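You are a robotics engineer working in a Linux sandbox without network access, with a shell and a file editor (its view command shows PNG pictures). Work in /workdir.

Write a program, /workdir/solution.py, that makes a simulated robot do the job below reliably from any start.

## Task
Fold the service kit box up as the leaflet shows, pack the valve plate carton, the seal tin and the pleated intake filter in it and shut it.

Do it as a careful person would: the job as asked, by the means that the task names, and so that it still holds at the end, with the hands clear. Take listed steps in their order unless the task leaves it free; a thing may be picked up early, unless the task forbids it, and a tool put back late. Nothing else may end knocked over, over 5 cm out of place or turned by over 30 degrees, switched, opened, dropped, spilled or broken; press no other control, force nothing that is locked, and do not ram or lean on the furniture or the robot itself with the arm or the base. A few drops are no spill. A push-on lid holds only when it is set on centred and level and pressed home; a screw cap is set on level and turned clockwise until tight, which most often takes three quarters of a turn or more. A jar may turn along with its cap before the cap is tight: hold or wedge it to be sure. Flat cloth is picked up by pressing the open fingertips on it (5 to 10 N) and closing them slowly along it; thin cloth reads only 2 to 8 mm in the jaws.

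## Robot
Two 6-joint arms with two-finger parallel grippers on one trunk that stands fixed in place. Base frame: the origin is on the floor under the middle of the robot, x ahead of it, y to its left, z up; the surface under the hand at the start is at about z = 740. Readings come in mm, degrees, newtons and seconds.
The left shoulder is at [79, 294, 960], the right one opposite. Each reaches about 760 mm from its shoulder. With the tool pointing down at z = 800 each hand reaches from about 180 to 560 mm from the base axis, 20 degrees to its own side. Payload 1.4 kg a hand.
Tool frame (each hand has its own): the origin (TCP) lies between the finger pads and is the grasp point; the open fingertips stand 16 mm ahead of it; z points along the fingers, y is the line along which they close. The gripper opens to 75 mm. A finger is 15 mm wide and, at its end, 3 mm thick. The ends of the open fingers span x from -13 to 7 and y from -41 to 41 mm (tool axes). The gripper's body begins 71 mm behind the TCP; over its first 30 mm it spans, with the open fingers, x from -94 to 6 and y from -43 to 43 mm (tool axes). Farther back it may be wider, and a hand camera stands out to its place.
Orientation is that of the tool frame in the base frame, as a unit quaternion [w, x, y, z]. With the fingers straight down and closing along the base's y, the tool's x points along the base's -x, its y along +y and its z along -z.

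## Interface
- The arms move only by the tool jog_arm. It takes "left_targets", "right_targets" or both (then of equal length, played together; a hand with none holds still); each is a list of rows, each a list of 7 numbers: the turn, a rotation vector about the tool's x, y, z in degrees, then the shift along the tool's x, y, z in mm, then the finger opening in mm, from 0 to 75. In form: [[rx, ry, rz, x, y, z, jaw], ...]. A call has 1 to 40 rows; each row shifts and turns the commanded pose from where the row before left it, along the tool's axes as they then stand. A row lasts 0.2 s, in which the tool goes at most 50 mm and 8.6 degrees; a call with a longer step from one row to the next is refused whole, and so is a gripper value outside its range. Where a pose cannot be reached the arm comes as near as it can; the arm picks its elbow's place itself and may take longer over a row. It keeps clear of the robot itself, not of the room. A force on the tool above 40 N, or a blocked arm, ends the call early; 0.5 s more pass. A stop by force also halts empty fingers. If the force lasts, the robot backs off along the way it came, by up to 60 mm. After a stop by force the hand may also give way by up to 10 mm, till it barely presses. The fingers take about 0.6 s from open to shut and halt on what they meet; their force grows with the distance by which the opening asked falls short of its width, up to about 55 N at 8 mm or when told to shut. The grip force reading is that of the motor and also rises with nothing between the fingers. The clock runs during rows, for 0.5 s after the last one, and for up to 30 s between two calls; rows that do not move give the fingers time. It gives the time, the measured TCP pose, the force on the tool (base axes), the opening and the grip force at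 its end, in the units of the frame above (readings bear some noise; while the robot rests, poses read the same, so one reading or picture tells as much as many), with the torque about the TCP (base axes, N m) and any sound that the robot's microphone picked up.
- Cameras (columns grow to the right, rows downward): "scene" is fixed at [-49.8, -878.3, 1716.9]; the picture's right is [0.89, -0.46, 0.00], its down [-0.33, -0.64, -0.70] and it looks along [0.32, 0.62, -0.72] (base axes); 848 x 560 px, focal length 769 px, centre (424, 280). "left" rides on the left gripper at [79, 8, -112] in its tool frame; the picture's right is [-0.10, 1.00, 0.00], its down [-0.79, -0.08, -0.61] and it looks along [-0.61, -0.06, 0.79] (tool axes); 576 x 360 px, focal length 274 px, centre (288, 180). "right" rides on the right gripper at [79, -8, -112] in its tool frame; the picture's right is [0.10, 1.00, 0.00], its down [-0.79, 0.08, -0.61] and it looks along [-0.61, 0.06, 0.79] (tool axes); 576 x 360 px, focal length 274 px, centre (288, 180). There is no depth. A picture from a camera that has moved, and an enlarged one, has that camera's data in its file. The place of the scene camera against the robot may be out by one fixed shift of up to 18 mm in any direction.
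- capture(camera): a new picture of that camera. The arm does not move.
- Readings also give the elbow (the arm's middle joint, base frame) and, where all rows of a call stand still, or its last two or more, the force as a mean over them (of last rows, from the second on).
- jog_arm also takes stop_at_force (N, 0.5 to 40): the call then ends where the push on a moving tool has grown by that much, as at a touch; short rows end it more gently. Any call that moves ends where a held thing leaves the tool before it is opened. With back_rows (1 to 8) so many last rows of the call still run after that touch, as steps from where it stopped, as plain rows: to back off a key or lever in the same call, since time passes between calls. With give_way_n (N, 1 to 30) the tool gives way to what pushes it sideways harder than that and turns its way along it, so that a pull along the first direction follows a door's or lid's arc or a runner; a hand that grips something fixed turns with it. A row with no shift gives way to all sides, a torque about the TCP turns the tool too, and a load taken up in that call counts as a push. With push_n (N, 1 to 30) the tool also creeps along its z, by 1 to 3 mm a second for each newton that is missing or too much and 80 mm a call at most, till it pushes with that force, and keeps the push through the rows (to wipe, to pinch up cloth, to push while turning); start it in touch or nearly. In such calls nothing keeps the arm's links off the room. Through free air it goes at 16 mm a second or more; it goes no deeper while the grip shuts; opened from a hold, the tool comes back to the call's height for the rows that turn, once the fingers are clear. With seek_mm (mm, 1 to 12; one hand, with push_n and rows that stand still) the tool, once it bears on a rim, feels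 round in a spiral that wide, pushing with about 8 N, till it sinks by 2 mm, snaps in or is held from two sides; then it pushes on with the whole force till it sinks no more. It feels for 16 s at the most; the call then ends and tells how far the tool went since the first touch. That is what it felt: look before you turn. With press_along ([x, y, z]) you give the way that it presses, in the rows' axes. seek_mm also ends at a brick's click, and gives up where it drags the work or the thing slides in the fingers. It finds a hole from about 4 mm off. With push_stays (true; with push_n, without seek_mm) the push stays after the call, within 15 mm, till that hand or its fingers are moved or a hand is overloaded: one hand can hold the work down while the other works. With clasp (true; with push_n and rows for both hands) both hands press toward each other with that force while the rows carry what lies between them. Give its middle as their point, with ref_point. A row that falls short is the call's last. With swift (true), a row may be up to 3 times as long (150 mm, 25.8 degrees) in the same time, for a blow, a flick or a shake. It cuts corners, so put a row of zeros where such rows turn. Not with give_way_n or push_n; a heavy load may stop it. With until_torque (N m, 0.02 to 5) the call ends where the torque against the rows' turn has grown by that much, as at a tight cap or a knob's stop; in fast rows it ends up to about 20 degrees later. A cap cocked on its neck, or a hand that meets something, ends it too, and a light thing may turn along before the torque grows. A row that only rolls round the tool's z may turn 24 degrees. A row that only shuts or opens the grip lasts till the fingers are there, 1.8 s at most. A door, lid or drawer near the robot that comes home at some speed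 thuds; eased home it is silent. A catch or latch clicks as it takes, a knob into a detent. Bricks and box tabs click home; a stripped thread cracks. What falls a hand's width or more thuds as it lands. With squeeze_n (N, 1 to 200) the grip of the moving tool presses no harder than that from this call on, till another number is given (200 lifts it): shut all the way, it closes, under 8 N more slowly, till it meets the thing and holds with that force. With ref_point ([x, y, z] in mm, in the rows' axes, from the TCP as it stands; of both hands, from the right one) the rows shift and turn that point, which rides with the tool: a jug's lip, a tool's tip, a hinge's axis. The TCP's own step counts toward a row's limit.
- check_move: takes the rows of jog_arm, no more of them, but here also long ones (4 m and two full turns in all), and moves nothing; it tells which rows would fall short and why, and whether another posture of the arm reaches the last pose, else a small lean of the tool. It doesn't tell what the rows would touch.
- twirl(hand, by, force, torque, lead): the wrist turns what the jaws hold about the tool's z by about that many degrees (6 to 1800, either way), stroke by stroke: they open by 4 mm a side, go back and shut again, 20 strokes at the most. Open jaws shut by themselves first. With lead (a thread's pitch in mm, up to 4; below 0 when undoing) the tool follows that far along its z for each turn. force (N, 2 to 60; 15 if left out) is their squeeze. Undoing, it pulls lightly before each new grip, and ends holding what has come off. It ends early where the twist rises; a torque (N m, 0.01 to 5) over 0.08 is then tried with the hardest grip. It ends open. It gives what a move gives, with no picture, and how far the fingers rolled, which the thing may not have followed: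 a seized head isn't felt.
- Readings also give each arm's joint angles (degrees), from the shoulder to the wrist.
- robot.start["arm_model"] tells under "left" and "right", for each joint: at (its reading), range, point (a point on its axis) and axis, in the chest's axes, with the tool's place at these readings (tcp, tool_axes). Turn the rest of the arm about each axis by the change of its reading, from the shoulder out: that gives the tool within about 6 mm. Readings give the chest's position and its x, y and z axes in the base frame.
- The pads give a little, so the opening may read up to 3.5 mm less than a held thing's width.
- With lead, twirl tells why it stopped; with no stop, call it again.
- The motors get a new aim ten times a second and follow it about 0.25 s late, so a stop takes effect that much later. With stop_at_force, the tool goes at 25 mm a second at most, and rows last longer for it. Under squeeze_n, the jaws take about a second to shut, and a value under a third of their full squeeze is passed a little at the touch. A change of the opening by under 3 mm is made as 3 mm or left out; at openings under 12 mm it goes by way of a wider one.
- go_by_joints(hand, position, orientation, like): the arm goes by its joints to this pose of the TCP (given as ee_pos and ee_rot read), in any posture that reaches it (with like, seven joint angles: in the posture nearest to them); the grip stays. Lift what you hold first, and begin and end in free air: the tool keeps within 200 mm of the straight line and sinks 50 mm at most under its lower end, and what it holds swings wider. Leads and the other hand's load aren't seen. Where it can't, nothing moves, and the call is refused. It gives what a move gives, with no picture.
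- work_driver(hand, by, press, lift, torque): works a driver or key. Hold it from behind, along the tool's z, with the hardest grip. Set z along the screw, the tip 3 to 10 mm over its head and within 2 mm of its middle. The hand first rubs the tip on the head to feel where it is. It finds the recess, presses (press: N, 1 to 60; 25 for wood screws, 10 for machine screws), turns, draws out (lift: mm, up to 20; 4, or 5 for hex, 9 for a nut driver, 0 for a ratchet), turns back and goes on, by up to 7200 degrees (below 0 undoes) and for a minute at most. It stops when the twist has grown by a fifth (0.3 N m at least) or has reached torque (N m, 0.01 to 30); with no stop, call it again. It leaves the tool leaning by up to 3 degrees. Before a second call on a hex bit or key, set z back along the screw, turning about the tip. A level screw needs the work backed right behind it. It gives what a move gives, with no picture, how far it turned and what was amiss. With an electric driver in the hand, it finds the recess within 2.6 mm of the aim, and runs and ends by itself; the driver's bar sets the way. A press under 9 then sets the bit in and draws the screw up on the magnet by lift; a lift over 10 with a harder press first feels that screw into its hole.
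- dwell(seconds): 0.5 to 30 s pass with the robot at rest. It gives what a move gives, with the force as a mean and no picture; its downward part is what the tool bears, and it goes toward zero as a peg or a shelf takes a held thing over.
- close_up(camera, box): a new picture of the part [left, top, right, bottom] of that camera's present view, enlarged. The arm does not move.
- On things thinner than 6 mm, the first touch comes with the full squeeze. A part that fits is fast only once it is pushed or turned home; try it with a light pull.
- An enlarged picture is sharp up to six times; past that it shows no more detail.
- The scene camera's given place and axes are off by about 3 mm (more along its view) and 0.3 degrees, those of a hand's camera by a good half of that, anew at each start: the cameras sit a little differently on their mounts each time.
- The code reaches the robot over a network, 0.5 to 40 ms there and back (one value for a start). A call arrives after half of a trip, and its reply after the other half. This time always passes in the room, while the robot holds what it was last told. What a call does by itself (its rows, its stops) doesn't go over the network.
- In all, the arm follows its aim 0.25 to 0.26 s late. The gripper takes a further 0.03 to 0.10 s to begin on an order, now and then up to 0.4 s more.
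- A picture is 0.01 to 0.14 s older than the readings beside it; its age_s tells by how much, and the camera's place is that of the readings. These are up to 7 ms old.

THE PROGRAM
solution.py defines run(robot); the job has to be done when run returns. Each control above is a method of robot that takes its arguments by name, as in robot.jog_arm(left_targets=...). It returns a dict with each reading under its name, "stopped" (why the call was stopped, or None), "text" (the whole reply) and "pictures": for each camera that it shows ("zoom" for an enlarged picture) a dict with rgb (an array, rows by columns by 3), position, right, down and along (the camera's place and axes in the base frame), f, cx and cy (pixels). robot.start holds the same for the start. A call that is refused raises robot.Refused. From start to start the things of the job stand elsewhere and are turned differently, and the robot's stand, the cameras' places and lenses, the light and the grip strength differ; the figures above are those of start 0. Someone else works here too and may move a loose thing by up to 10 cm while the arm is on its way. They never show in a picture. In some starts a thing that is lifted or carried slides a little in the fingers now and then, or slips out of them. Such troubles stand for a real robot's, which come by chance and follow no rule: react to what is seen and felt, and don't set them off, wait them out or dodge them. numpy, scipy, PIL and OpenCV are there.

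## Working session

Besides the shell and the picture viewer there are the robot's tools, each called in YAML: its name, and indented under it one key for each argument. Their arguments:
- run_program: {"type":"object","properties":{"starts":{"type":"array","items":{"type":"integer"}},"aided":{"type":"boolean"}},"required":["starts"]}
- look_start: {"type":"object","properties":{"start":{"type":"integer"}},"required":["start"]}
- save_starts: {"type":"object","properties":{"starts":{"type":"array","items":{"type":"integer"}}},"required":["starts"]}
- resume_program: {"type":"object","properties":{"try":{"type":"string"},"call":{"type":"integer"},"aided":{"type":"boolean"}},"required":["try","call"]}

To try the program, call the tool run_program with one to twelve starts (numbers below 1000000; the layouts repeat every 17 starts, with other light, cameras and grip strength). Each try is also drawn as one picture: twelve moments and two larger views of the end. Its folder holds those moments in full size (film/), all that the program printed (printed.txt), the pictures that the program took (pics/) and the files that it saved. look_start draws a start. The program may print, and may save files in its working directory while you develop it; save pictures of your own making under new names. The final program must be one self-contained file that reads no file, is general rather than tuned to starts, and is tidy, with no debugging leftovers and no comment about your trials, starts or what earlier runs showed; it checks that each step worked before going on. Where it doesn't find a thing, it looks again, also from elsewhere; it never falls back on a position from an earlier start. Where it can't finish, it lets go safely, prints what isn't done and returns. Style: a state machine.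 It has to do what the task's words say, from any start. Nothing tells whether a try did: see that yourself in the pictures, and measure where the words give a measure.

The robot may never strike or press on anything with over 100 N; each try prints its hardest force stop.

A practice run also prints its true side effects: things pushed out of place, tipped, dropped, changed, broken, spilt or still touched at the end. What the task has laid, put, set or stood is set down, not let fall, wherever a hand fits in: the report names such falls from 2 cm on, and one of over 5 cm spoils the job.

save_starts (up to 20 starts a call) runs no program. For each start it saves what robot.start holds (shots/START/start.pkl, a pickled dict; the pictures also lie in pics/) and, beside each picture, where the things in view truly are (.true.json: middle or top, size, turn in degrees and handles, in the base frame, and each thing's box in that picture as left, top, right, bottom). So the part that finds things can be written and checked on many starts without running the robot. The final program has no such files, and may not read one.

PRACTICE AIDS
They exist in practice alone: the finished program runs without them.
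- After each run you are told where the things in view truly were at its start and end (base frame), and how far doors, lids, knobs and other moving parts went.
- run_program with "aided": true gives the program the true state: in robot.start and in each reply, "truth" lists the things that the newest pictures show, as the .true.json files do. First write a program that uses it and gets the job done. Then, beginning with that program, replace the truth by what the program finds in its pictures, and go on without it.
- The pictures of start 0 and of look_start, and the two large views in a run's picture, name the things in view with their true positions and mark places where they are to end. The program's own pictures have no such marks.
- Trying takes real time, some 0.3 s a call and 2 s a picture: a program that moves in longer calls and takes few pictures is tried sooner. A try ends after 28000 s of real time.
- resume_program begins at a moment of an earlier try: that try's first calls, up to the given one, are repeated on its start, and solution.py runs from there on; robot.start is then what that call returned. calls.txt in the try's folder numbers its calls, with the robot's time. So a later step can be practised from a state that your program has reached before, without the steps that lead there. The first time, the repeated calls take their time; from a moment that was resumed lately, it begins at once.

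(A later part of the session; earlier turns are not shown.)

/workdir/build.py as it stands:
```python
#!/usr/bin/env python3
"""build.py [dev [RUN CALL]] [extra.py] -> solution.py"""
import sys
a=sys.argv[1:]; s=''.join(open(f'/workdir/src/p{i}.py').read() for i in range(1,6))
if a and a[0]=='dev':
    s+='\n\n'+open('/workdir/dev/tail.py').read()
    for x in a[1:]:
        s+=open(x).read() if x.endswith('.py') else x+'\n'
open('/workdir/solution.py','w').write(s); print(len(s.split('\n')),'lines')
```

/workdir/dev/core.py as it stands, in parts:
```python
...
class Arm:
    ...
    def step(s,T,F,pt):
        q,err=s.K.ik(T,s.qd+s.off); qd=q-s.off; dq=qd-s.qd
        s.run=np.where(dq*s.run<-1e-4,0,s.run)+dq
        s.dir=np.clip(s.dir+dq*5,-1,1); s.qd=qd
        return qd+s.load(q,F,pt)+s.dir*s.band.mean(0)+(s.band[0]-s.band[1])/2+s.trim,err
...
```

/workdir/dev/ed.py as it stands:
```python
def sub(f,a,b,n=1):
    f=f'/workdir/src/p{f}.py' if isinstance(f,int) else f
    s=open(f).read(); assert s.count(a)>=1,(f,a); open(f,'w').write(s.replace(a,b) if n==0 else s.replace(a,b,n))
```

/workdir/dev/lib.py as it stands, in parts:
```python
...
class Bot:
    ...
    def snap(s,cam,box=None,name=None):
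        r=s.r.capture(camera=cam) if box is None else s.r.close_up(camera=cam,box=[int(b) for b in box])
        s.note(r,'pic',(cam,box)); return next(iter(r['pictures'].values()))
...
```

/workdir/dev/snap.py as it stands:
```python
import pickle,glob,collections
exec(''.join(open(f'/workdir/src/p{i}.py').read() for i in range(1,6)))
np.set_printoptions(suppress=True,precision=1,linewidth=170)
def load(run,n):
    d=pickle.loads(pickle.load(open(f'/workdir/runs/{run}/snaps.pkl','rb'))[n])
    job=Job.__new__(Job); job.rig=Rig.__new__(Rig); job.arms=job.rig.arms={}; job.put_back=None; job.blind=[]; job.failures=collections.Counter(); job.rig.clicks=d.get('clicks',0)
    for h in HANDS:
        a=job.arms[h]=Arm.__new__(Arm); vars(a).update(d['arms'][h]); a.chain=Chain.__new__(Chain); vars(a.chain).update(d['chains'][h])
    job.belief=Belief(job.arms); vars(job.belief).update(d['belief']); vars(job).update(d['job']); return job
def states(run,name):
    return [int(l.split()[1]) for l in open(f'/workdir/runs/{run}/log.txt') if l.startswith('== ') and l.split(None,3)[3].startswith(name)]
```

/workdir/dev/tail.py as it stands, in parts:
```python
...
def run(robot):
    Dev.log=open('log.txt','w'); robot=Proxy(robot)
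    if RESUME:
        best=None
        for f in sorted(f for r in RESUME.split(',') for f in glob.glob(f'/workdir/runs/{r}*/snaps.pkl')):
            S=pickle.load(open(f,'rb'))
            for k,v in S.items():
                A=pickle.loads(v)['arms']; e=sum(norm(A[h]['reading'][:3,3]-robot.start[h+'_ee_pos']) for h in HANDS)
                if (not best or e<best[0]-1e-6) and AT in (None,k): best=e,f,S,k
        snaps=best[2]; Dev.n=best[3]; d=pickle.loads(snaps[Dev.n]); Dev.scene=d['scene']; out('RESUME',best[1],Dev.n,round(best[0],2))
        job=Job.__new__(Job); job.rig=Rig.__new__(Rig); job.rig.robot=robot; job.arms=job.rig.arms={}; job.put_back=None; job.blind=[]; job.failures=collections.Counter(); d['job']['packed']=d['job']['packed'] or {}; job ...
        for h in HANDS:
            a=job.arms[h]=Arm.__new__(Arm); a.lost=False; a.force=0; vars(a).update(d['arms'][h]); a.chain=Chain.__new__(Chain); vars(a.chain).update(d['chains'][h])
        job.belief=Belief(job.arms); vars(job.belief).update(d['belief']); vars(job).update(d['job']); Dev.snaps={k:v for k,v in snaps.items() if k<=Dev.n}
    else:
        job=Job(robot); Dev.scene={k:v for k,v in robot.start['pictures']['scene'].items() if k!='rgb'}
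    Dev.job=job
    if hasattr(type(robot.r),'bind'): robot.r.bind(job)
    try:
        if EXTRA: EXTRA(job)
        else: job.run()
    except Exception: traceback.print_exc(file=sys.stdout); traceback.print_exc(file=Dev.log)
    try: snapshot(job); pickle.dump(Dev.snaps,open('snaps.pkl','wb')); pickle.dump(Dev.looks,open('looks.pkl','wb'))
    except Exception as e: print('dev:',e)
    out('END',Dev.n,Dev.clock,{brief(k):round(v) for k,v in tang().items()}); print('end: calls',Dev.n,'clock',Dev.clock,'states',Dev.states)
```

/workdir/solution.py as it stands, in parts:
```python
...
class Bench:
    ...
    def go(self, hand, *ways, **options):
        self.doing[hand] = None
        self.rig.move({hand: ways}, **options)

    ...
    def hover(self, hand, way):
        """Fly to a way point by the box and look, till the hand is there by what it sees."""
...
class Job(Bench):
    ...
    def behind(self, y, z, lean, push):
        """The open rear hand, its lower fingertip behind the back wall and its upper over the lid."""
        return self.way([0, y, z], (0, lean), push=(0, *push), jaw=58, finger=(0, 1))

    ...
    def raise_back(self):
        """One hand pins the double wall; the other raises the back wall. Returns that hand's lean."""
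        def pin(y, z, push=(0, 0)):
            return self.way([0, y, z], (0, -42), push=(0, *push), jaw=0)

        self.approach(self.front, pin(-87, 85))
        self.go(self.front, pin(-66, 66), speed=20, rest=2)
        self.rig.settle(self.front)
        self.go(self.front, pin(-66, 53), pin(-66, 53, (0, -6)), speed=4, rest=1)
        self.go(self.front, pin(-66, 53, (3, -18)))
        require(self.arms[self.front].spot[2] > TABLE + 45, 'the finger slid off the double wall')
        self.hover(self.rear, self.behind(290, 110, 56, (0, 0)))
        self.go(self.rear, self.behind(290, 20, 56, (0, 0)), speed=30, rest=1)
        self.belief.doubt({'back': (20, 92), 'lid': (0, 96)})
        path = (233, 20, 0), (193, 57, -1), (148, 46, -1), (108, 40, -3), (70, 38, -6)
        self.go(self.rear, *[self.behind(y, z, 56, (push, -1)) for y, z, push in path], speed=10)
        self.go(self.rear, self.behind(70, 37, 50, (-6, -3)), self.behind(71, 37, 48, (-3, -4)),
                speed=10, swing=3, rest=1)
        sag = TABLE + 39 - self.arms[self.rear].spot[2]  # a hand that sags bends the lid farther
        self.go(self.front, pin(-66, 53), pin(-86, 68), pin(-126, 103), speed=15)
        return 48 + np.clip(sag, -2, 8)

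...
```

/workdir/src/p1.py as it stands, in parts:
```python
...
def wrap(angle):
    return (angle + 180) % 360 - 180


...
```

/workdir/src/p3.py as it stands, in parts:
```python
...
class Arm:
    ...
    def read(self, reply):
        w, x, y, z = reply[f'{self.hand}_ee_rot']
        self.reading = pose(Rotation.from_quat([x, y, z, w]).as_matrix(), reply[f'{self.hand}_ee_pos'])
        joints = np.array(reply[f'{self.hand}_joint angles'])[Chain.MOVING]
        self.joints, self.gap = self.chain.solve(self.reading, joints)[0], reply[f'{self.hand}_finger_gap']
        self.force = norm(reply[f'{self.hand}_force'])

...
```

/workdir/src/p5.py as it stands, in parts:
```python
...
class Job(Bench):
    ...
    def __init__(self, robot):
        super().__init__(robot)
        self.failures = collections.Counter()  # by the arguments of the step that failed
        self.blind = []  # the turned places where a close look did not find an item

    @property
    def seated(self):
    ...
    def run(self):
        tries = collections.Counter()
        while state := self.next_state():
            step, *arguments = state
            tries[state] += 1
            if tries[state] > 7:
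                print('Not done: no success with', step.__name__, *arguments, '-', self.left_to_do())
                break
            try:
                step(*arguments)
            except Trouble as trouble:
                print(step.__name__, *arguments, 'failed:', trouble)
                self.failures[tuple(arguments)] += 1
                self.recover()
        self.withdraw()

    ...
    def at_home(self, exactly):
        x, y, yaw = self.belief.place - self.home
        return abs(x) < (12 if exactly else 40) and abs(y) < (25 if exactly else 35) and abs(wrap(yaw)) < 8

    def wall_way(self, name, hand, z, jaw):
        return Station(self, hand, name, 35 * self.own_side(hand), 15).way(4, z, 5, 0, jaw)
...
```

```bash
cd /workdir && python - <<'E'
exec(open('dev/ed.py').read())
sub(5,"""        self.blind = []  # the turned places where a close look did not find an item
""","""        self.blind = []  # the turned places where a close look did not find an item
        self.cramped = False  # whether the last step failed for want of reach
""")
sub(5,"""            try:
                step(*arguments)
            except Trouble as trouble:
                print(step.__name__, *arguments, 'failed:', trouble)
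""","""            try:
                self.cramped = False
                step(*arguments)
            except Trouble as trouble:
                print(step.__name__, *arguments, 'failed:', trouble)
                self.cramped = 'reach' in str(trouble)
""")
sub(5,"""        x, y, yaw = self.belief.place - self.home
        return abs(x) < (12 if exactly else 40) and abs(y) < (25 if exactly else 35) and abs(wrap(yaw)) < 8
""","""        x, y, yaw = self.belief.place - self.home
        limits = (12, 15, 4) if self.cramped else (12, 25, 8) if exactly else (40, 35, 8)
        return all(np.abs([x, y, wrap(yaw)]) < limits)
""")
sub('/workdir/dev/tail.py',"job.blind=[];","job.blind=[]; job.cramped=False;")
sub('/workdir/dev/snap.py',"job.blind=[];","job.blind=[]; job.cramped=False;")
E
python build.py dev "RESUME='123_start135'" "AT=717" "STOP=lambda j,name: len(Dev.troubles)>2"
```

```text
2046 lines
```

resume_program:
  try: "123_start135"
  call: 717
  aided: true

```text
start 135: the program ran to its end; ended at 1281 s after 56 calls; force stops 0; side effects: none; picture: runs/124_start135/film.png
truly, at the start (base frame, mm): service kit box middle [459.0, -34.0, 741.0], turned -178.0 degrees; valve plate carton middle [540.0, -422.0, 749.0], turned 66.0 degrees; service kit box inside top [459.0, -36.0, 743.0], turned -178.0 degrees; seal tin middle [525.0, 221.0, 750.0], turned 13.0 degrees; pleated intake filter middle [608.0, 147.0, 751.0], turned 64.0 degrees; service kit box right back ear middle [353.0, -134.0, 741.0], turned to 0.0 degrees (shut 90.0, open 0.0); service kit box right side middle [348.0, -39.0, 741.0], turned to 0.0 degrees (shut 90.0, open 0.0); service kit box right lid wing middle [367.0, -227.0, 741.0], turned to 0.0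 degrees (shut 90.0, open 0.0); service kit box back wall middle [463.0, -130.0, 741.0], turned to -0.0 degrees (shut 90.0, open 0.0); service kit box lid middle [467.0, -220.0, 741.0], turned to -0.0 degrees (shut 90.0, open 0.0); service kit box right front ear middle [344.0, 58.0, 741.0], turned to -0.0 degrees (shut 90.0, open 0.0); service kit box lid flap middle [471.0, -306.0, 741.0], turned to 0.0 degrees (shut 90.0, open 0.0); service kit box front wall middle [455.0, 62.0, 741.0], turned to -0.0 degrees (shut 90.0, open 0.0); service kit box wall top middle [454.0, 89.0, 741.0], turned to -0.0 degrees (shut 90.0, open 0.0); service kit box left back ear middle [573.0, -124.0, 741.0], turned to 0.0 degrees (shut 90.0, open 0.0); service kit box left lid wing middle [567.0, -219.0, 741.0], turned to 0.0 degrees (shut 90.0, open 0.0)
truly, at the end (base frame, mm): service kit box middle [371.0, -31.0, 741.0], turned -179.0 degrees; service kit box right back ear middle [312.0, -100.0, 766.0], turned to 89.4 degrees (shut 90.0, open 0.0); service kit box back wall middle [372.0, -104.0, 766.0], turned to 87.4 degrees (shut 90.0, open 0.0); service kit box right lid wing middle [292.0, -36.0, 771.0], turned to 99.2 degrees (shut 90.0, open 0.0); service kit box wall top middle [370.0, 38.0, 790.0], turned to 89.0 degrees (shut 90.0, open 0.0); service kit box lid middle [371.0, -38.0, 789.0], turned to 93.0 degrees (shut 90.0, open 0.0); service kit box right side middle [284.0, -32.0, 766.0], turned to 89.3 degrees (shut 90.0, open 0.0); service kit box front wall middle [370.0, 41.0, 766.0], turned to 89.4 degrees (shut 90.0, open 0.0); service kit box inner wall middle [370.0, 34.0, 766.0], turned to 90.2 degrees (shut 90.0, open 0.0); service kit box lid flap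 middle [370.0, 29.0, 769.0], turned to 86.7 degrees (shut 90.0, open 0.0); service kit box left side middle [458.0, -30.0, 766.0], turned to 89.3 degrees (shut 90.0, open 0.0)
truly, parts that move: service kit box right back ear turns from 90 (shut) to 0 (open) degrees: 0 at the start, 0 to 90.6 on the way, 89.4 at the end; service kit box right side turns from 90 (shut) to 0 (open) degrees: 0 at the start, 0 to 89.3 on the way, 89.3 at the end; service kit box right lid wing turns from 90 (shut) to 0 (open) degrees: 0 at the start, 0 to 99.7 on the way, 99.2 at the end; service kit box back wall turns from 90 (shut) to 0 (open) degrees: -0 at the start, -0 to 90.5 on the way, 87.4 at the end; service kit box lid turns from 90 (shut) to 0 (open) degrees: -0 at the start, -1 to 93 on the way, 93 at the end; service kit box right front ear turns from 90 (shut) to 0 (open) degrees: -0 at the start, -0 to 90.9 on the way, 90.9 at the end; service kit box lid flap turns from 90 (shut) to 0 (open) degrees: 0 at the start, 0 to 109.6 on the way, 86.7 at the end; service kit box front wall turns from 90 (shut) to 0 (open) degrees: -0 at the start, -0 to 90.6 on the way, 89.4 at the end
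shut failed: the right hand cannot reach [ 411. -326.  883.]
end: calls 773 clock 1280.6 states 4
```

```bash
cd /workdir && python - <<'E'
exec(open('dev/ed.py').read())
sub(5,"self.hover(self.rear, self.behind(290, 110, 56, (0, 0)))","self.hover(self.rear, self.behind(295, 110, 45, (0, 0)))")
sub(5,"self.go(self.rear, self.behind(290, 20, 56, (0, 0)), speed=30, rest=1)","self.go(self.rear, self.behind(290, 20, 54, (0, 0)), speed=30, rest=1)")
E
python build.py dev; ONLY=shut python dev/zone.py 0,11 2>&1 | cut -c1-230; grep -n "path = (233" -B3 -A3 solution.py
```

```text
2043 lines
== 0     shut 1 [40 35  8] ['+++:tuck1915', '++-:raise_back1887']
end: calls 477 clock 727.4000000000201 states 27
   ['move_aside filter', 'pry side- right', 'drag side- right', 'pry side+ right']
   
== 11     shut 1 [40 35  8] ['+++:tuck1915', '++-:raise_back1887']
end: calls 495 clock 765.6000000000258 states 28
   ['move_aside tin', 'move_aside filter', 'pry side+ right', 'drag side+ right', 'pry side- left']
   
1887-        self.hover(self.rear, self.behind(295, 110, 45, (0, 0)))
1888-        self.go(self.rear, self.behind(290, 20, 54, (0, 0)), speed=30, rest=1)
1889-        self.belief.doubt({'back': (20, 92), 'lid': (0, 96)})
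1890:        path = (233, 20, 0), (193, 57, -1), (148, 46, -1), (108, 40, -3), (70, 38, -6)
1891-        self.go(self.rear, *[self.behind(y, z, 56, (push, -1)) for y, z, push in path], speed=10)
1892-        self.go(self.rear, self.behind(70, 37, 50, (-6, -3)), self.behind(71, 37, 48, (-3, -4)),
1893-                speed=10, swing=3, rest=1)
```

```bash
cd /workdir && python - <<'E'
exec(open('dev/ed.py').read())
sub(5,"self.behind(290, 20, 54, (0, 0))","self.behind(290, 20, 56, (0, 0))")
sub(5,"self.behind(295, 110, 45, (0, 0))","self.behind(290, 110, 45, (0, 0))")
E
python build.py dev && python dev/dry.py 0,6,11 2>&1 | cut -c1-200; python build.py && python -m py_compile solution.py && awk 'length>108{print FNR": "length}' solution.py; python -m pyflakes solution.py 2>/dev/null; cp solution.py bak/solution_125.py; rm -rf bak/src_125; cp -r src bak/src_125; diff bak/solution_119.py solution.py
```

```text
2043 lines
== 0 end: calls 477 clock 727.4000000000201 states 27
   ['move_aside filter', 'pry side- right', 'drag side- right', 'pry side+ right']
   
== 6 end: calls 485 clock 737.6000000000213 states 28
   ['move_aside filter', 'pry side+ right', 'drag side+ right', 'pry side- right', 'drag side- right']
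   turn_ear front 1: l J6 1
== 11 end: calls 495 clock 765.6000000000258 states 28
   ['move_aside tin', 'move_aside filter', 'pry side+ right', 'drag side+ right', 'pry side- left']
   
1942 lines
278c278,280
<         dark = ramp(total / (3 * grey.mean() + 15), 1.7, 1.4) * ramp(abs(g - r) / total, 0.05, 0.03)
---
>         neutral = ramp(abs(g - r) / total, 0.05, 0.03) * self.open
>         dark = ramp(total / (3 * grey.mean() + 15), 1.7, 1.4)
>         self.metal = neutral * (1 - dark) * ramp(abs(b - r) / total, 0.07, 0.05)
281c283
<                      'filter': dark * self.open}
---
>                      'filter': neutral * dark}
435a438,444
>         found = self.matches(name, self.cues[name])
>         if name == 'tin' and not found:  # it may lie on its label
>             found = self.matches(name, self.metal, plain=True)
>         return sorted(found, key=lambda sighting: -sighting[1])
> 
>     def matches(self, name, cue, plain=False):
>         """Where an item's shape stands out from the ground; a plain one has to show whole and alone."""
437c446
<         cue, shown = self.cues[name] * free, self.open * free
---
>         cue, shown = cue * free, self.open * free
463a473,475
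>             if plain:
>                 in_view = margin > math.sqrt(size) and shown[ring].mean() > 0.9
>                 fits = in_view and alone > 0.92 and cue[inside].mean() > 0.75
466c478
<         return sorted(found, key=lambda sighting: -sighting[1])
---
>         return found
1138c1150,1151
<     def in_box(self, place):
---
>     def from_walls(self, place):
>         """How far a place lies outside the box's walls."""
1140c1153,1156
<         return abs(x) < 85 and abs(y) < 70
---
>         return max(abs(x) - 88, abs(y) - 73)
> 
>     def in_box(self, place):
>         return self.from_walls(place) < -3
1209a1226,1227
>         self.blind = []  # the turned places where a close look did not find an item
>         self.cramped = False  # whether the last step failed for want of reach
1268a1287
>                 self.cramped = False
1271a1291
>                 self.cramped = 'reach' in str(trouble)
1318a1339,1343
>         def merit(grasp):
>             ease, turned, lean = grasp
>             tried = sum(norm([x, y, wrap(yaw)]) < 45 for x, y, yaw in (turned - old for old in self.blind))
>             return min(ease, 8 * ease) - abs(lean - 15) / 3 - 12 * tried
> 
1323,1324c1348,1350
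<             fingers = apply(on_table(*turned), [(-8, 43, 0), (-8, -43, 0)])[:, :2]
<             room = min([norm(finger - other) - 35 for finger in fingers for other in others] + [25])
---
>             view, *fingers = apply(on_table(*turned), [(45, 0, 0), (-8, 43, 0), (-8, -43, 0)])[:, :2]
>             room = min(25, *(self.from_walls(spot) - 8 for spot in (view, *fingers)),
>                        *(norm(finger - other) - 35 for finger in fingers for other in others))
1328c1354
<         return max(grasps, key=lambda grasp: min(grasp[0], 8 * grasp[0]) - abs(grasp[2] - 15) / 3)
---
>         return max(grasps, key=merit)
1341c1367,1369
<         require(seen, f'the {name} is not where it was')
---
>         if not seen:
>             self.blind.append(place)
>             raise Trouble(f'the {name} is not where it was')
1388a1417
>         self.go(hand, Way(arm.tool(arm.joints)))  # or the fingers would strike down as they open
1574c1603,1604
<         return abs(x) < (12 if exactly else 40) and abs(y) < (25 if exactly else 35) and abs(wrap(yaw)) < 8
---
>         limits = (12, 15, 4) if self.cramped else (12, 25, 8) if exactly else (40, 35, 8)
>         return all(np.abs([x, y, wrap(yaw)]) < limits)
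1857c1887
<         self.hover(self.rear, self.behind(290, 110, 56, (0, 0)))
---
>         self.hover(self.rear, self.behind(290, 110, 45, (0, 0)))
```

run_program:
  starts: [2051,2052,2053,2054,2055,2056,2057,2058,2059,2060,2061,2062]
  aided: false

```text
start 2051: the program ran to its end; ended at 1035 s after 600 calls; force stops 0; side effects: none; picture: runs/125_start2051/film.png
truly, at the start (base frame, mm): service kit box middle [397.0, -147.0, 741.0], turned -31.0 degrees; valve plate carton middle [313.0, -492.0, 749.0], turned -112.0 degrees; service kit box inside top [398.0, -145.0, 743.0], turned -31.0 degrees; seal tin middle [488.0, 253.0, 750.0], turned -161.0 degrees; pleated intake filter middle [261.0, 148.0, 751.0], turned -36.0 degrees; service kit box wall top middle [334.0, -253.0, 741.0], turned to -0.0 degrees (shut 90.0, open 0.0); service kit box front wall middle [348.0, -229.0, 741.0], turned to -0.0 degrees (shut 90.0, open 0.0); service kit box inner wall middle [321.0, -276.0, 741.0], turned to 0.0 degrees (shut 90.0, open 0.0); service kit box left front ear middle [253.0, -174.0, 741.0], turned to -0.0 degrees (shut 90.0, open 0.0); service kit box left back ear middle [351.0, -8.0, 741.0], turned to 0.0 degrees (shut 90.0, open 0.0); service kit box right front ear middle [442.0, -287.0, 741.0], turned to -0.0 degrees (shut 90.0, open 0.0); service kit box left side middle [302.0, -90.0, 741.0], turned to 0.0 degrees (shut 90.0, open 0.0); service kit box right side middle [492.0, -203.0, 741.0], turned to 0.0 degrees (shut 90.0, open 0.0); service kit box left lid wing middle [408.0, 67.0, 741.0], turned to 0.0 degrees (shut 90.0, open 0.0); service kit box back wall middle [446.0, -64.0, 741.0], turned to -0.0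 degrees (shut 90.0, open 0.0); service kit box lid middle [493.0, 13.0, 741.0], turned to 0.0 degrees (shut 90.0, open 0.0)
truly, at the end (base frame, mm): service kit box middle [390.0, 27.0, 741.0], turned 3.0 degrees; valve plate carton middle [356.0, 24.0, 752.0], turned 94.0 degrees; service kit box inside top [389.0, 29.0, 743.0], turned 3.0 degrees; seal tin middle [422.0, 61.0, 753.0], turned 111.0 degrees; pleated intake filter middle [428.0, 1.0, 754.0], turned -94.0 degrees; service kit box left back ear middle [326.0, 92.0, 766.0], turned to 89.5 degrees (shut 90.0, open 0.0); service kit box back wall middle [385.0, 99.0, 766.0], turned to 88.9 degrees (shut 90.0, open 0.0); service kit box right back ear middle [445.0, 99.0, 766.0], turned to 89.5 degrees (shut 90.0, open 0.0); service kit box wall top middle [394.0, -41.0, 789.0], turned to 91.1 degrees (shut 90.0, open 0.0); service kit box front wall middle [394.0, -44.0, 766.0], turned to 89.4 degrees (shut 90.0, open 0.0); service kit box lid middle [389.0, 33.0, 786.0], turned to 93.9 degrees (shut 90.0, open 0.0); service kit box left lid wing middle [311.0, 27.0, 768.0], turned to 100.6 degrees (shut 90.0, open 0.0); service kit box inner wall middle [393.0, -37.0, 766.0], turned to 88.0 degrees (shut 90.0, open 0.0); service kit box left side middle [303.0, 22.0, 766.0], turned to 89.6 degrees (shut 90.0, open 0.0); service kit box lid flap middle [393.0, -33.0, 763.0], turned to 86.0 degrees (shut 90.0, open 0.0); service kit box right lid wing middle [468.0, 36.0, 768.0], turned to 99.8 degrees (shut 90.0, open 0.0)
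truly, parts that move: service kit box wall top turns from 90 (shut) to 0 (open) degrees: -0 at the start, -0 to 112.7 on the way, 91.1 at the end; service kit box front wall turns from 90 (shut) to 0 (open) degrees: -0 at the start, -0 to 93.1 on the way, 89.4 at the end; service kit box inner wall turns from 90 (shut) to 0 (open) degrees: 0 at the start, 0 to 109.6 on the way, 88 at the end; service kit box left front ear turns from 90 (shut) to 0 (open) degrees: -0 at the start, -8.4 to 137.5 on the way, 89.6 at the end; service kit box left back ear turns from 90 (shut) to 0 (open) degrees: 0 at the start, -8.4 to 154.5 on the way, 89.5 at the end; service kit box right front ear turns from 90 (shut) to 0 (open) degrees: -0 at the start, -4.1 to 137 on the way, 90.5 at the end; service kit box left side turns from 90 (shut) to 0 (open) degrees: 0 at the start, 0 to 138.6 on the way, 89.6 at the end; service kit box right side turns from 90 (shut) to 0 (open) degrees: 0 at the start, 0 to 136.5 on the way, 89.6 at the end
roll failed: the inner wall does not go down

start 2052: the program ran to its end; ended at 983 s after 584 calls; force stops 2, the hardest at 40 N; side effects: none; picture: runs/125_start2052/film.png
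truly, at the start (base frame, mm): service kit box middle [389.0, 83.0, 741.0], turned 180.0 degrees; valve plate carton middle [466.0, -392.0, 749.0], turned -173.0 degrees; service kit box inside top [389.0, 81.0, 743.0], turned 180.0 degrees; seal tin middle [345.0, 322.0, 750.0], turned 12.0 degrees; pleated intake filter middle [435.0, 335.0, 751.0], turned 116.0 degrees; service kit box right back ear middle [279.0, -12.0, 741.0], turned to 0.0 degrees (shut 90.0, open 0.0); service kit box right lid wing middle [288.0, -106.0, 741.0], turned to 0.0 degrees (shut 90.0, open 0.0); service kit box right side middle [279.0, 83.0, 741.0], turned to 0.0 degrees (shut 90.0, open 0.0); service kit box back wall middle [389.0, -13.0, 741.0], turned to -0.0 degrees (shut 90.0, open 0.0); service kit box right front ear middle [279.0, 181.0, 741.0], turned to -0.0 degrees (shut 90.0, open 0.0); service kit box inner wall middle [390.0, 233.0, 741.0], turned to 0.0 degrees (shut 90.0, open 0.0); service kit box wall top middle [390.0, 206.0, 741.0], turned to -0.0 degrees (shut 90.0, open 0.0); service kit box front wall middle [390.0, 178.0, 741.0], turned to -0.0 degrees (shut 90.0, open 0.0); service kit box lid middle [389.0, -104.0, 741.0], turned to -0.0 degrees (shut 90.0, open 0.0); service kit box lid flap middle [388.0, -190.0, 741.0], turned to 0.0 degrees (shut 90.0, open 0.0); service kit box left front ear middle [500.0, 180.0, 741.0], turned to -0.0 degrees (shut 90.0, open 0.0)
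truly, at the end (base frame, mm): service kit box middle [397.0, -26.0, 741.0], turned 177.0 degrees; service kit box back wall middle [394.0, -98.0, 766.0], turned to 89.0 degrees (shut 90.0, open 0.0); service kit box wall top middle [401.0, 42.0, 790.0], turned to 84.5 degrees (shut 90.0, open 0.0); service kit box front wall middle [401.0, 46.0, 766.0], turned to 89.4 degrees (shut 90.0, open 0.0); service kit box right lid wing middle [317.0, -25.0, 773.0], turned to 96.6 degrees (shut 90.0, open 0.0); service kit box lid middle [397.0, -32.0, 791.0], turned to 89.7 degrees (shut 90.0, open 0.0); service kit box inner wall middle [400.0, 38.0, 767.0], turned to 94.6 degrees (shut 90.0, open 0.0); service kit box lid flap middle [400.0, 35.0, 773.0], turned to 90.1 degrees (shut 90.0, open 0.0); service kit box right side middle [310.0, -22.0, 766.0], turned to 89.0 degrees (shut 90.0, open 0.0); service kit box left side middle [484.0, -30.0, 766.0], turned to 89.0 degrees (shut 90.0, open 0.0)
truly, parts that move: service kit box right back ear turns from 90 (shut) to 0 (open) degrees: 0 at the start, -9 to 155.3 on the way, 90 at the end; service kit box right lid wing turns from 90 (shut) to 0 (open) degrees: 0 at the start, 0 to 169.7 on the way, 96.6 at the end; service kit box right side turns from 90 (shut) to 0 (open) degrees: 0 at the start, 0 to 138.9 on the way, 89 at the end; service kit box back wall turns from 90 (shut) to 0 (open) degrees: -0 at the start, -1 to 90.5 on the way, 89 at the end; service kit box right front ear turns from 90 (shut) to 0 (open) degrees: -0 at the start, -9 to 137.6 on the way, 89.6 at the end; service kit box inner wall turns from 90 (shut) to 0 (open) degrees: 0 at the start, 0 to 106.9 on the way, 94.6 at the end;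 service kit box wall top turns from 90 (shut) to 0 (open) degrees: -0 at the start, -0 to 110.5 on the way, 84.5 at the end; service kit box front wall turns from 90 (shut) to 0 (open) degrees: -0 at the start, -0 to 93.2 on the way, 89.4 at the end
roll failed: the inner wall does not go down

start 2053: the program ran to its end; ended at 1012 s after 595 calls; force stops 0; side effects: none; picture: runs/125_start2053/film.png
truly, at the start (base frame, mm): service kit box middle [315.0, -67.0, 741.0], turned -6.0 degrees; valve plate carton middle [510.0, -363.0, 749.0], turned -6.0 degrees; service kit box inside top [315.0, -66.0, 743.0], turned -6.0 degrees; seal tin middle [539.0, 183.0, 750.0], turned -40.0 degrees; pleated intake filter middle [357.0, 286.0, 751.0], turned 142.0 degrees; service kit box front wall middle [305.0, -163.0, 741.0], turned to -0.0 degrees (shut 90.0, open 0.0); service kit box wall top middle [302.0, -190.0, 741.0], turned to -0.0 degrees (shut 90.0, open 0.0); service kit box right front ear middle [414.0, -176.0, 741.0], turned to -0.0 degrees (shut 90.0, open 0.0); service kit box inner wall middle [299.0, -217.0, 741.0], turned to 0.0 degrees (shut 90.0, open 0.0); service kit box right side middle [425.0, -79.0, 741.0], turned to 0.0 degrees (shut 90.0, open 0.0); service kit box left front ear middle [195.0, -152.0, 741.0], turned to -0.0 degrees (shut 90.0, open 0.0); service kit box left side middle [205.0, -55.0, 741.0], turned to -0.0 degrees (shut 90.0, open 0.0); service kit box back wall middle [326.0, 28.0, 741.0], turned to -0.0 degrees (shut 90.0, open 0.0); service kit box right back ear middle [435.0, 15.0, 741.0], turned to 0.0 degrees (shut 90.0, open 0.0); service kit box left back ear middle [216.0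, 39.0, 741.0], turned to 0.0 degrees (shut 90.0, open 0.0); service kit box lid middle [336.0, 118.0, 741.0], turned to 0.0 degrees (shut 90.0, open 0.0)
truly, at the end (base frame, mm): service kit box middle [387.0, 16.0, 741.0], turned 3.0 degrees; valve plate carton middle [352.0, 13.0, 752.0], turned 94.0 degrees; service kit box inside top [387.0, 18.0, 743.0], turned 3.0 degrees; seal tin middle [419.0, 51.0, 753.0], turned -124.0 degrees; pleated intake filter middle [419.0, -12.0, 754.0], turned 109.0 degrees; service kit box left back ear middle [324.0, 81.0, 766.0], turned to 89.4 degrees (shut 90.0, open 0.0); service kit box back wall middle [383.0, 89.0, 766.0], turned to 87.7 degrees (shut 90.0, open 0.0); service kit box right back ear middle [443.0, 88.0, 766.0], turned to 89.4 degrees (shut 90.0, open 0.0); service kit box wall top middle [391.0, -52.0, 790.0], turned to 90.5 degrees (shut 90.0, open 0.0); service kit box front wall middle [391.0, -55.0, 766.0], turned to 89.4 degrees (shut 90.0, open 0.0); service kit box lid middle [387.0, 23.0, 786.0], turned to 95.2 degrees (shut 90.0, open 0.0); service kit box inner wall middle [391.0, -48.0, 766.0], turned to 88.7 degrees (shut 90.0, open 0.0); service kit box lid flap middle [391.0, -44.0, 763.0], turned to 84.5 degrees (shut 90.0, open 0.0); service kit box left side middle [301.0, 11.0, 766.0], turned to 89.7 degrees (shut 90.0, open 0.0); service kit box right lid wing middle [467.0, 26.0, 768.0], turned to 95.5 degrees (shut 90.0, open 0.0); service kit box right side middle [474.0, 21.0, 766.0], turned to 89.7 degrees (shut 90.0, open 0.0)
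truly, parts that move: service kit box front wall turns from 90 (shut) to 0 (open) degrees: -0 at the start, -0 to 91.1 on the way, 89.4 at the end; service kit box wall top turns from 90 (shut) to 0 (open) degrees: -0 at the start, -0 to 111.6 on the way, 90.5 at the end; service kit box right front ear turns from 90 (shut) to 0 (open) degrees: -0 at the start, -3.9 to 137.5 on the way, 89.6 at the end; service kit box inner wall turns from 90 (shut) to 0 (open) degrees: 0 at the start, 0 to 109.2 on the way, 88.7 at the end; service kit box right side turns from 90 (shut) to 0 (open) degrees: 0 at the start, 0 to 136.4 on the way, 89.7 at the end; service kit box left front ear turns from 90 (shut) to 0 (open) degrees: -0 at the start, -6.2 to 137.8 on the way, 89.6 at the end; service kit box left side turns from 90 (shut) to 0 (open) degrees: -0 at the start, -0 to 137.5 on the way, 89.7 at the end; service kit box back wall turns from 90 (shut) to 0 (open) degrees: -0 at the start, -0.9 to 90.5 on the way, 87.7 at the end

start 2054: the program ran to its end; ended at 942 s after 564 calls; force stops 0; side effects: none; picture: runs/125_start2054/film.png
truly, at the start (base frame, mm): service kit box middle [420.0, -27.0, 741.0], turned -153.0 degrees; valve plate carton middle [523.0, -523.0, 749.0], turned -40.0 degrees; service kit box inside top [421.0, -28.0, 743.0], turned -153.0 degrees; seal tin middle [357.0, 250.0, 750.0], turned -17.0 degrees; pleated intake filter middle [434.0, 339.0, 751.0], turned 108.0 degrees; service kit box inner wall middle [353.0, 108.0, 741.0], turned to 0.0 degrees (shut 90.0, open 0.0); service kit box wall top middle [365.0, 84.0, 741.0], turned to -0.0 degrees (shut 90.0, open 0.0); service kit box front wall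 middle [377.0, 59.0, 741.0], turned to -0.0 degrees (shut 90.0, open 0.0); service kit box right front ear middle [278.0, 11.0, 741.0], turned to -0.0 degrees (shut 90.0, open 0.0); service kit box right side middle [321.0, -76.0, 741.0], turned to 0.0 degrees (shut 90.0, open 0.0); service kit box right back ear middle [364.0, -161.0, 741.0], turned to 0.0 degrees (shut 90.0, open 0.0); service kit box left front ear middle [475.0, 110.0, 741.0], turned to -0.0 degrees (shut 90.0, open 0.0); service kit box back wall middle [463.0, -112.0, 741.0], turned to -0.0 degrees (shut 90.0, open 0.0); service kit box right lid wing middle [415.0, -241.0, 741.0], turned to 0.0 degrees (shut 90.0, open 0.0); service kit box left side middle [519.0, 23.0, 741.0], turned to 0.0 degrees (shut 90.0, open 0.0); service kit box lid middle [503.0, -193.0, 741.0], turned to -0.0 degrees (shut 90.0, open 0.0)
truly, at the end (base frame, mm): service kit box middle [402.0, -21.0, 741.0], turned 179.0 degrees; service kit box inside top [402.0, -23.0, 743.0], turned 179.0 degrees; service kit box right back ear middle [341.0, -88.0, 766.0], turned to 89.4 degrees (shut 90.0, open 0.0); service kit box back wall middle [401.0, -93.0, 766.0], turned to 87.8 degrees (shut 90.0, open 0.0); service kit box wall top middle [403.0, 48.0, 790.0], turned to 85.9 degrees (shut 90.0, open 0.0); service kit box right lid wing middle [323.0, -24.0, 768.0], turned to 100.7 degrees (shut 90.0, open 0.0); service kit box front wall middle [403.0, 51.0, 766.0], turned to 89.4 degrees (shut 90.0, open 0.0); service kit box lid middle [402.0, -28.0, 786.0], turned to 95.0 degrees (shut 90.0, open 0.0); service kit box right side middle [315.0, -19.0, 766.0], turned to 89.7 degrees (shut 90.0, open 0.0); service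 kit box inner wall middle [403.0, 44.0, 766.0], turned to 93.5 degrees (shut 90.0, open 0.0); service kit box lid flap middle [403.0, 40.0, 763.0], turned to 84.3 degrees (shut 90.0, open 0.0); service kit box left side middle [489.0, -22.0, 766.0], turned to 89.7 degrees (shut 90.0, open 0.0)
truly, parts that move: service kit box inner wall turns from 90 (shut) to 0 (open) degrees: 0 at the start, 0 to 104.6 on the way, 93.5 at the end; service kit box wall top turns from 90 (shut) to 0 (open) degrees: -0 at the start, -0 to 112 on the way, 85.9 at the end; service kit box front wall turns from 90 (shut) to 0 (open) degrees: -0 at the start, -0 to 91.6 on the way, 89.4 at the end; service kit box right front ear turns from 90 (shut) to 0 (open) degrees: -0 at the start, -6.4 to 137.9 on the way, 89.6 at the end; service kit box right side turns from 90 (shut) to 0 (open) degrees: 0 at the start, 0 to 137.6 on the way, 89.7 at the end; service kit box right back ear turns from 90 (shut) to 0 (open) degrees: 0 at the start, -6.4 to 155.4 on the way, 89.4 at the end; service kit box left front ear turns from 90 (shut) to 0 (open) degrees: -0 at the start, -1 to 137.4 on the way, 90.1 at the end; service kit box back wall turns from 90 (shut) to 0 (open) degrees: -0 at the start, -2.3 to 90.5 on the way, 87.8 at the end

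start 2055: the program ran to its end; ended at 961 s after 573 calls; force stops 0; side effects: none; picture: runs/125_start2055/film.png
truly, at the start (base frame, mm): service kit box middle [455.0, 34.0, 741.0], turned 154.0 degrees; valve plate carton middle [340.0, -411.0, 749.0], turned -173.0 degrees; service kit box inside top [454.0, 33.0, 743.0], turned 154.0 degrees; seal tin middle [300.0, 337.0, 750.0], turned -147.0 degrees; pleated intake filter middle [535.0, 376.0, 751.0], turned -46.0 degrees; service kit box right lid wing middle [283.0, -93.0, 741.0], turned to 0.0 degrees (shut 90.0, open 0.0); service kit box right back ear middle [314.0, -4.0, 741.0], turned to 0.0 degrees (shut 90.0, open 0.0); service kit box lid middle [375.0, -134.0, 741.0], turned to 0.0 degrees (shut 90.0, open 0.0); service kit box back wall middle [414.0, -52.0, 741.0], turned to -0.0 degrees (shut 90.0, open 0.0); service kit box lid flap middle [337.0, -211.0, 741.0], turned to 0.0 degrees (shut 90.0, open 0.0); service kit box right side middle [355.0, 82.0, 741.0], turned to 0.0 degrees (shut 90.0, open 0.0); service kit box right front ear middle [398.0, 170.0, 741.0], turned to -0.0 degrees (shut 90.0, open 0.0); service kit box left lid wing middle [464.0, -180.0, 741.0], turned to 0.0 degrees (shut 90.0, open 0.0); service kit box left back ear middle [514.0, -99.0, 741.0], turned to 0.0 degrees (shut 90.0, open 0.0); service kit box left side middle [555.0, -14.0, 741.0], turned to 0.0 degrees (shut 90.0, open 0.0); service kit box wall top middle [509.0, 145.0, 741.0], turned to -0.0 degrees (shut 90.0, open 0.0)
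truly, at the end (base frame, mm): service kit box middle [396.0, -4.0, 741.0], turned -179.0 degrees; service kit box right back ear middle [338.0, -74.0, 766.0], turned to 89.4 degrees (shut 90.0, open 0.0); service kit box back wall middle [397.0, -77.0, 766.0], turned to 87.4 degrees (shut 90.0, open 0.0); service kit box wall top middle [394.0, 64.0, 790.0], turned to 89.2 degrees (shut 90.0, open 0.0); service kit box right lid wing middle [316.0, -10.0, 771.0], turned to 98.1 degrees (shut 90.0, open 0.0); service kit box lid middle [396.0, -11.0, 789.0], turned to 93.0 degrees (shut 90.0, open 0.0); service kit box front wall middle [394.0, 68.0, 766.0], turned to 89.4 degrees (shut 90.0, open 0.0); service kit box right side middle [309.0, -6.0, 766.0], turned to 89.3 degrees (shut 90.0, open 0.0); service kit box inner wall middle [394.0, 60.0, 766.0], turned to 90.0 degrees (shut 90.0, open 0.0); service kit box lid flap middle [394.0, 56.0, 769.0], turned to 86.6 degrees (shut 90.0, open 0.0); service kit box left side middle [483.0, -2.0, 766.0], turned to 89.3 degrees (shut 90.0, open 0.0)
truly, parts that move: service kit box right lid wing turns from 90 (shut) to 0 (open) degrees: 0 at the start, 0 to 172 on the way, 98.1 at the end; service kit box right back ear turns from 90 (shut) to 0 (open) degrees: 0 at the start, -5.6 to 154.9 on the way, 89.4 at the end; service kit box lid turns from 90 (shut) to 0 (open) degrees: 0 at the start, -0.3 to 93 on the way, 93 at the end; service kit box back wall turns from 90 (shut) to 0 (open) degrees: -0 at the start, -0.9 to 90.5 on the way, 87.4 at the end; service kit box lid flap turns from 90 (shut) to 0 (open) degrees: 0 at the start, 0 to 99.1 on the way, 86.6 at the end; service kit box right side turns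 from 90 (shut) to 0 (open) degrees: 0 at the start, 0 to 137.2 on the way, 89.3 at the end; service kit box right front ear turns from 90 (shut) to 0 (open) degrees: -0 at the start, -5.6 to 137.5 on the way, 90.1 at the end; service kit box left lid wing turns from 90 (shut) to 0 (open) degrees: 0 at the start, 0 to 164.4 on the way, 93.8 at the end

start 2056: the program ran to its end; ended at 905 s after 534 calls; force stops 1, the hardest at 40 N; side effects: none; picture: runs/125_start2056/film.png
truly, at the start (base frame, mm): service kit box middle [459.0, -34.0, 741.0], turned -178.0 degrees; valve plate carton middle [540.0, -422.0, 749.0], turned 66.0 degrees; service kit box inside top [459.0, -36.0, 743.0], turned -178.0 degrees; seal tin middle [525.0, 221.0, 750.0], turned 13.0 degrees; pleated intake filter middle [608.0, 147.0, 751.0], turned 64.0 degrees; service kit box right back ear middle [353.0, -134.0, 741.0], turned to 0.0 degrees (shut 90.0, open 0.0); service kit box right side middle [348.0, -39.0, 741.0], turned to 0.0 degrees (shut 90.0, open 0.0); service kit box right lid wing middle [367.0, -227.0, 741.0], turned to 0.0 degrees (shut 90.0, open 0.0); service kit box back wall middle [463.0, -130.0, 741.0], turned to -0.0 degrees (shut 90.0, open 0.0); service kit box lid middle [467.0, -220.0, 741.0], turned to -0.0 degrees (shut 90.0, open 0.0); service kit box right front ear middle [344.0, 58.0, 741.0], turned to -0.0 degrees (shut 90.0, open 0.0); service kit box lid flap middle [471.0, -306.0, 741.0], turned to 0.0 degrees (shut 90.0, open 0.0); service kit box front wall middle [455.0, 62.0, 741.0], turned to -0.0 degrees (shut 90.0, open 0.0); service kit box wall top middle [454.0, 89.0, 741.0], turned to -0.0 degrees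 (shut 90.0, open 0.0); service kit box left back ear middle [573.0, -124.0, 741.0], turned to 0.0 degrees (shut 90.0, open 0.0); service kit box left lid wing middle [567.0, -219.0, 741.0], turned to 0.0 degrees (shut 90.0, open 0.0)
truly, at the end (base frame, mm): service kit box middle [390.0, -26.0, 741.0], turned 178.0 degrees; service kit box back wall middle [387.0, -98.0, 766.0], turned to 89.4 degrees (shut 90.0, open 0.0); service kit box wall top middle [392.0, 42.0, 790.0], turned to 84.4 degrees (shut 90.0, open 0.0); service kit box front wall middle [392.0, 45.0, 766.0], turned to 89.4 degrees (shut 90.0, open 0.0); service kit box right lid wing middle [311.0, -26.0, 772.0], turned to 100.5 degrees (shut 90.0, open 0.0); service kit box inner wall middle [392.0, 38.0, 767.0], turned to 94.7 degrees (shut 90.0, open 0.0); service kit box lid middle [389.0, -32.0, 789.0], turned to 90.8 degrees (shut 90.0, open 0.0); service kit box lid flap middle [392.0, 35.0, 770.0], turned to 89.3 degrees (shut 90.0, open 0.0); service kit box right side middle [303.0, -23.0, 766.0], turned to 89.1 degrees (shut 90.0, open 0.0); service kit box left side middle [476.0, -30.0, 766.0], turned to 89.1 degrees (shut 90.0, open 0.0)
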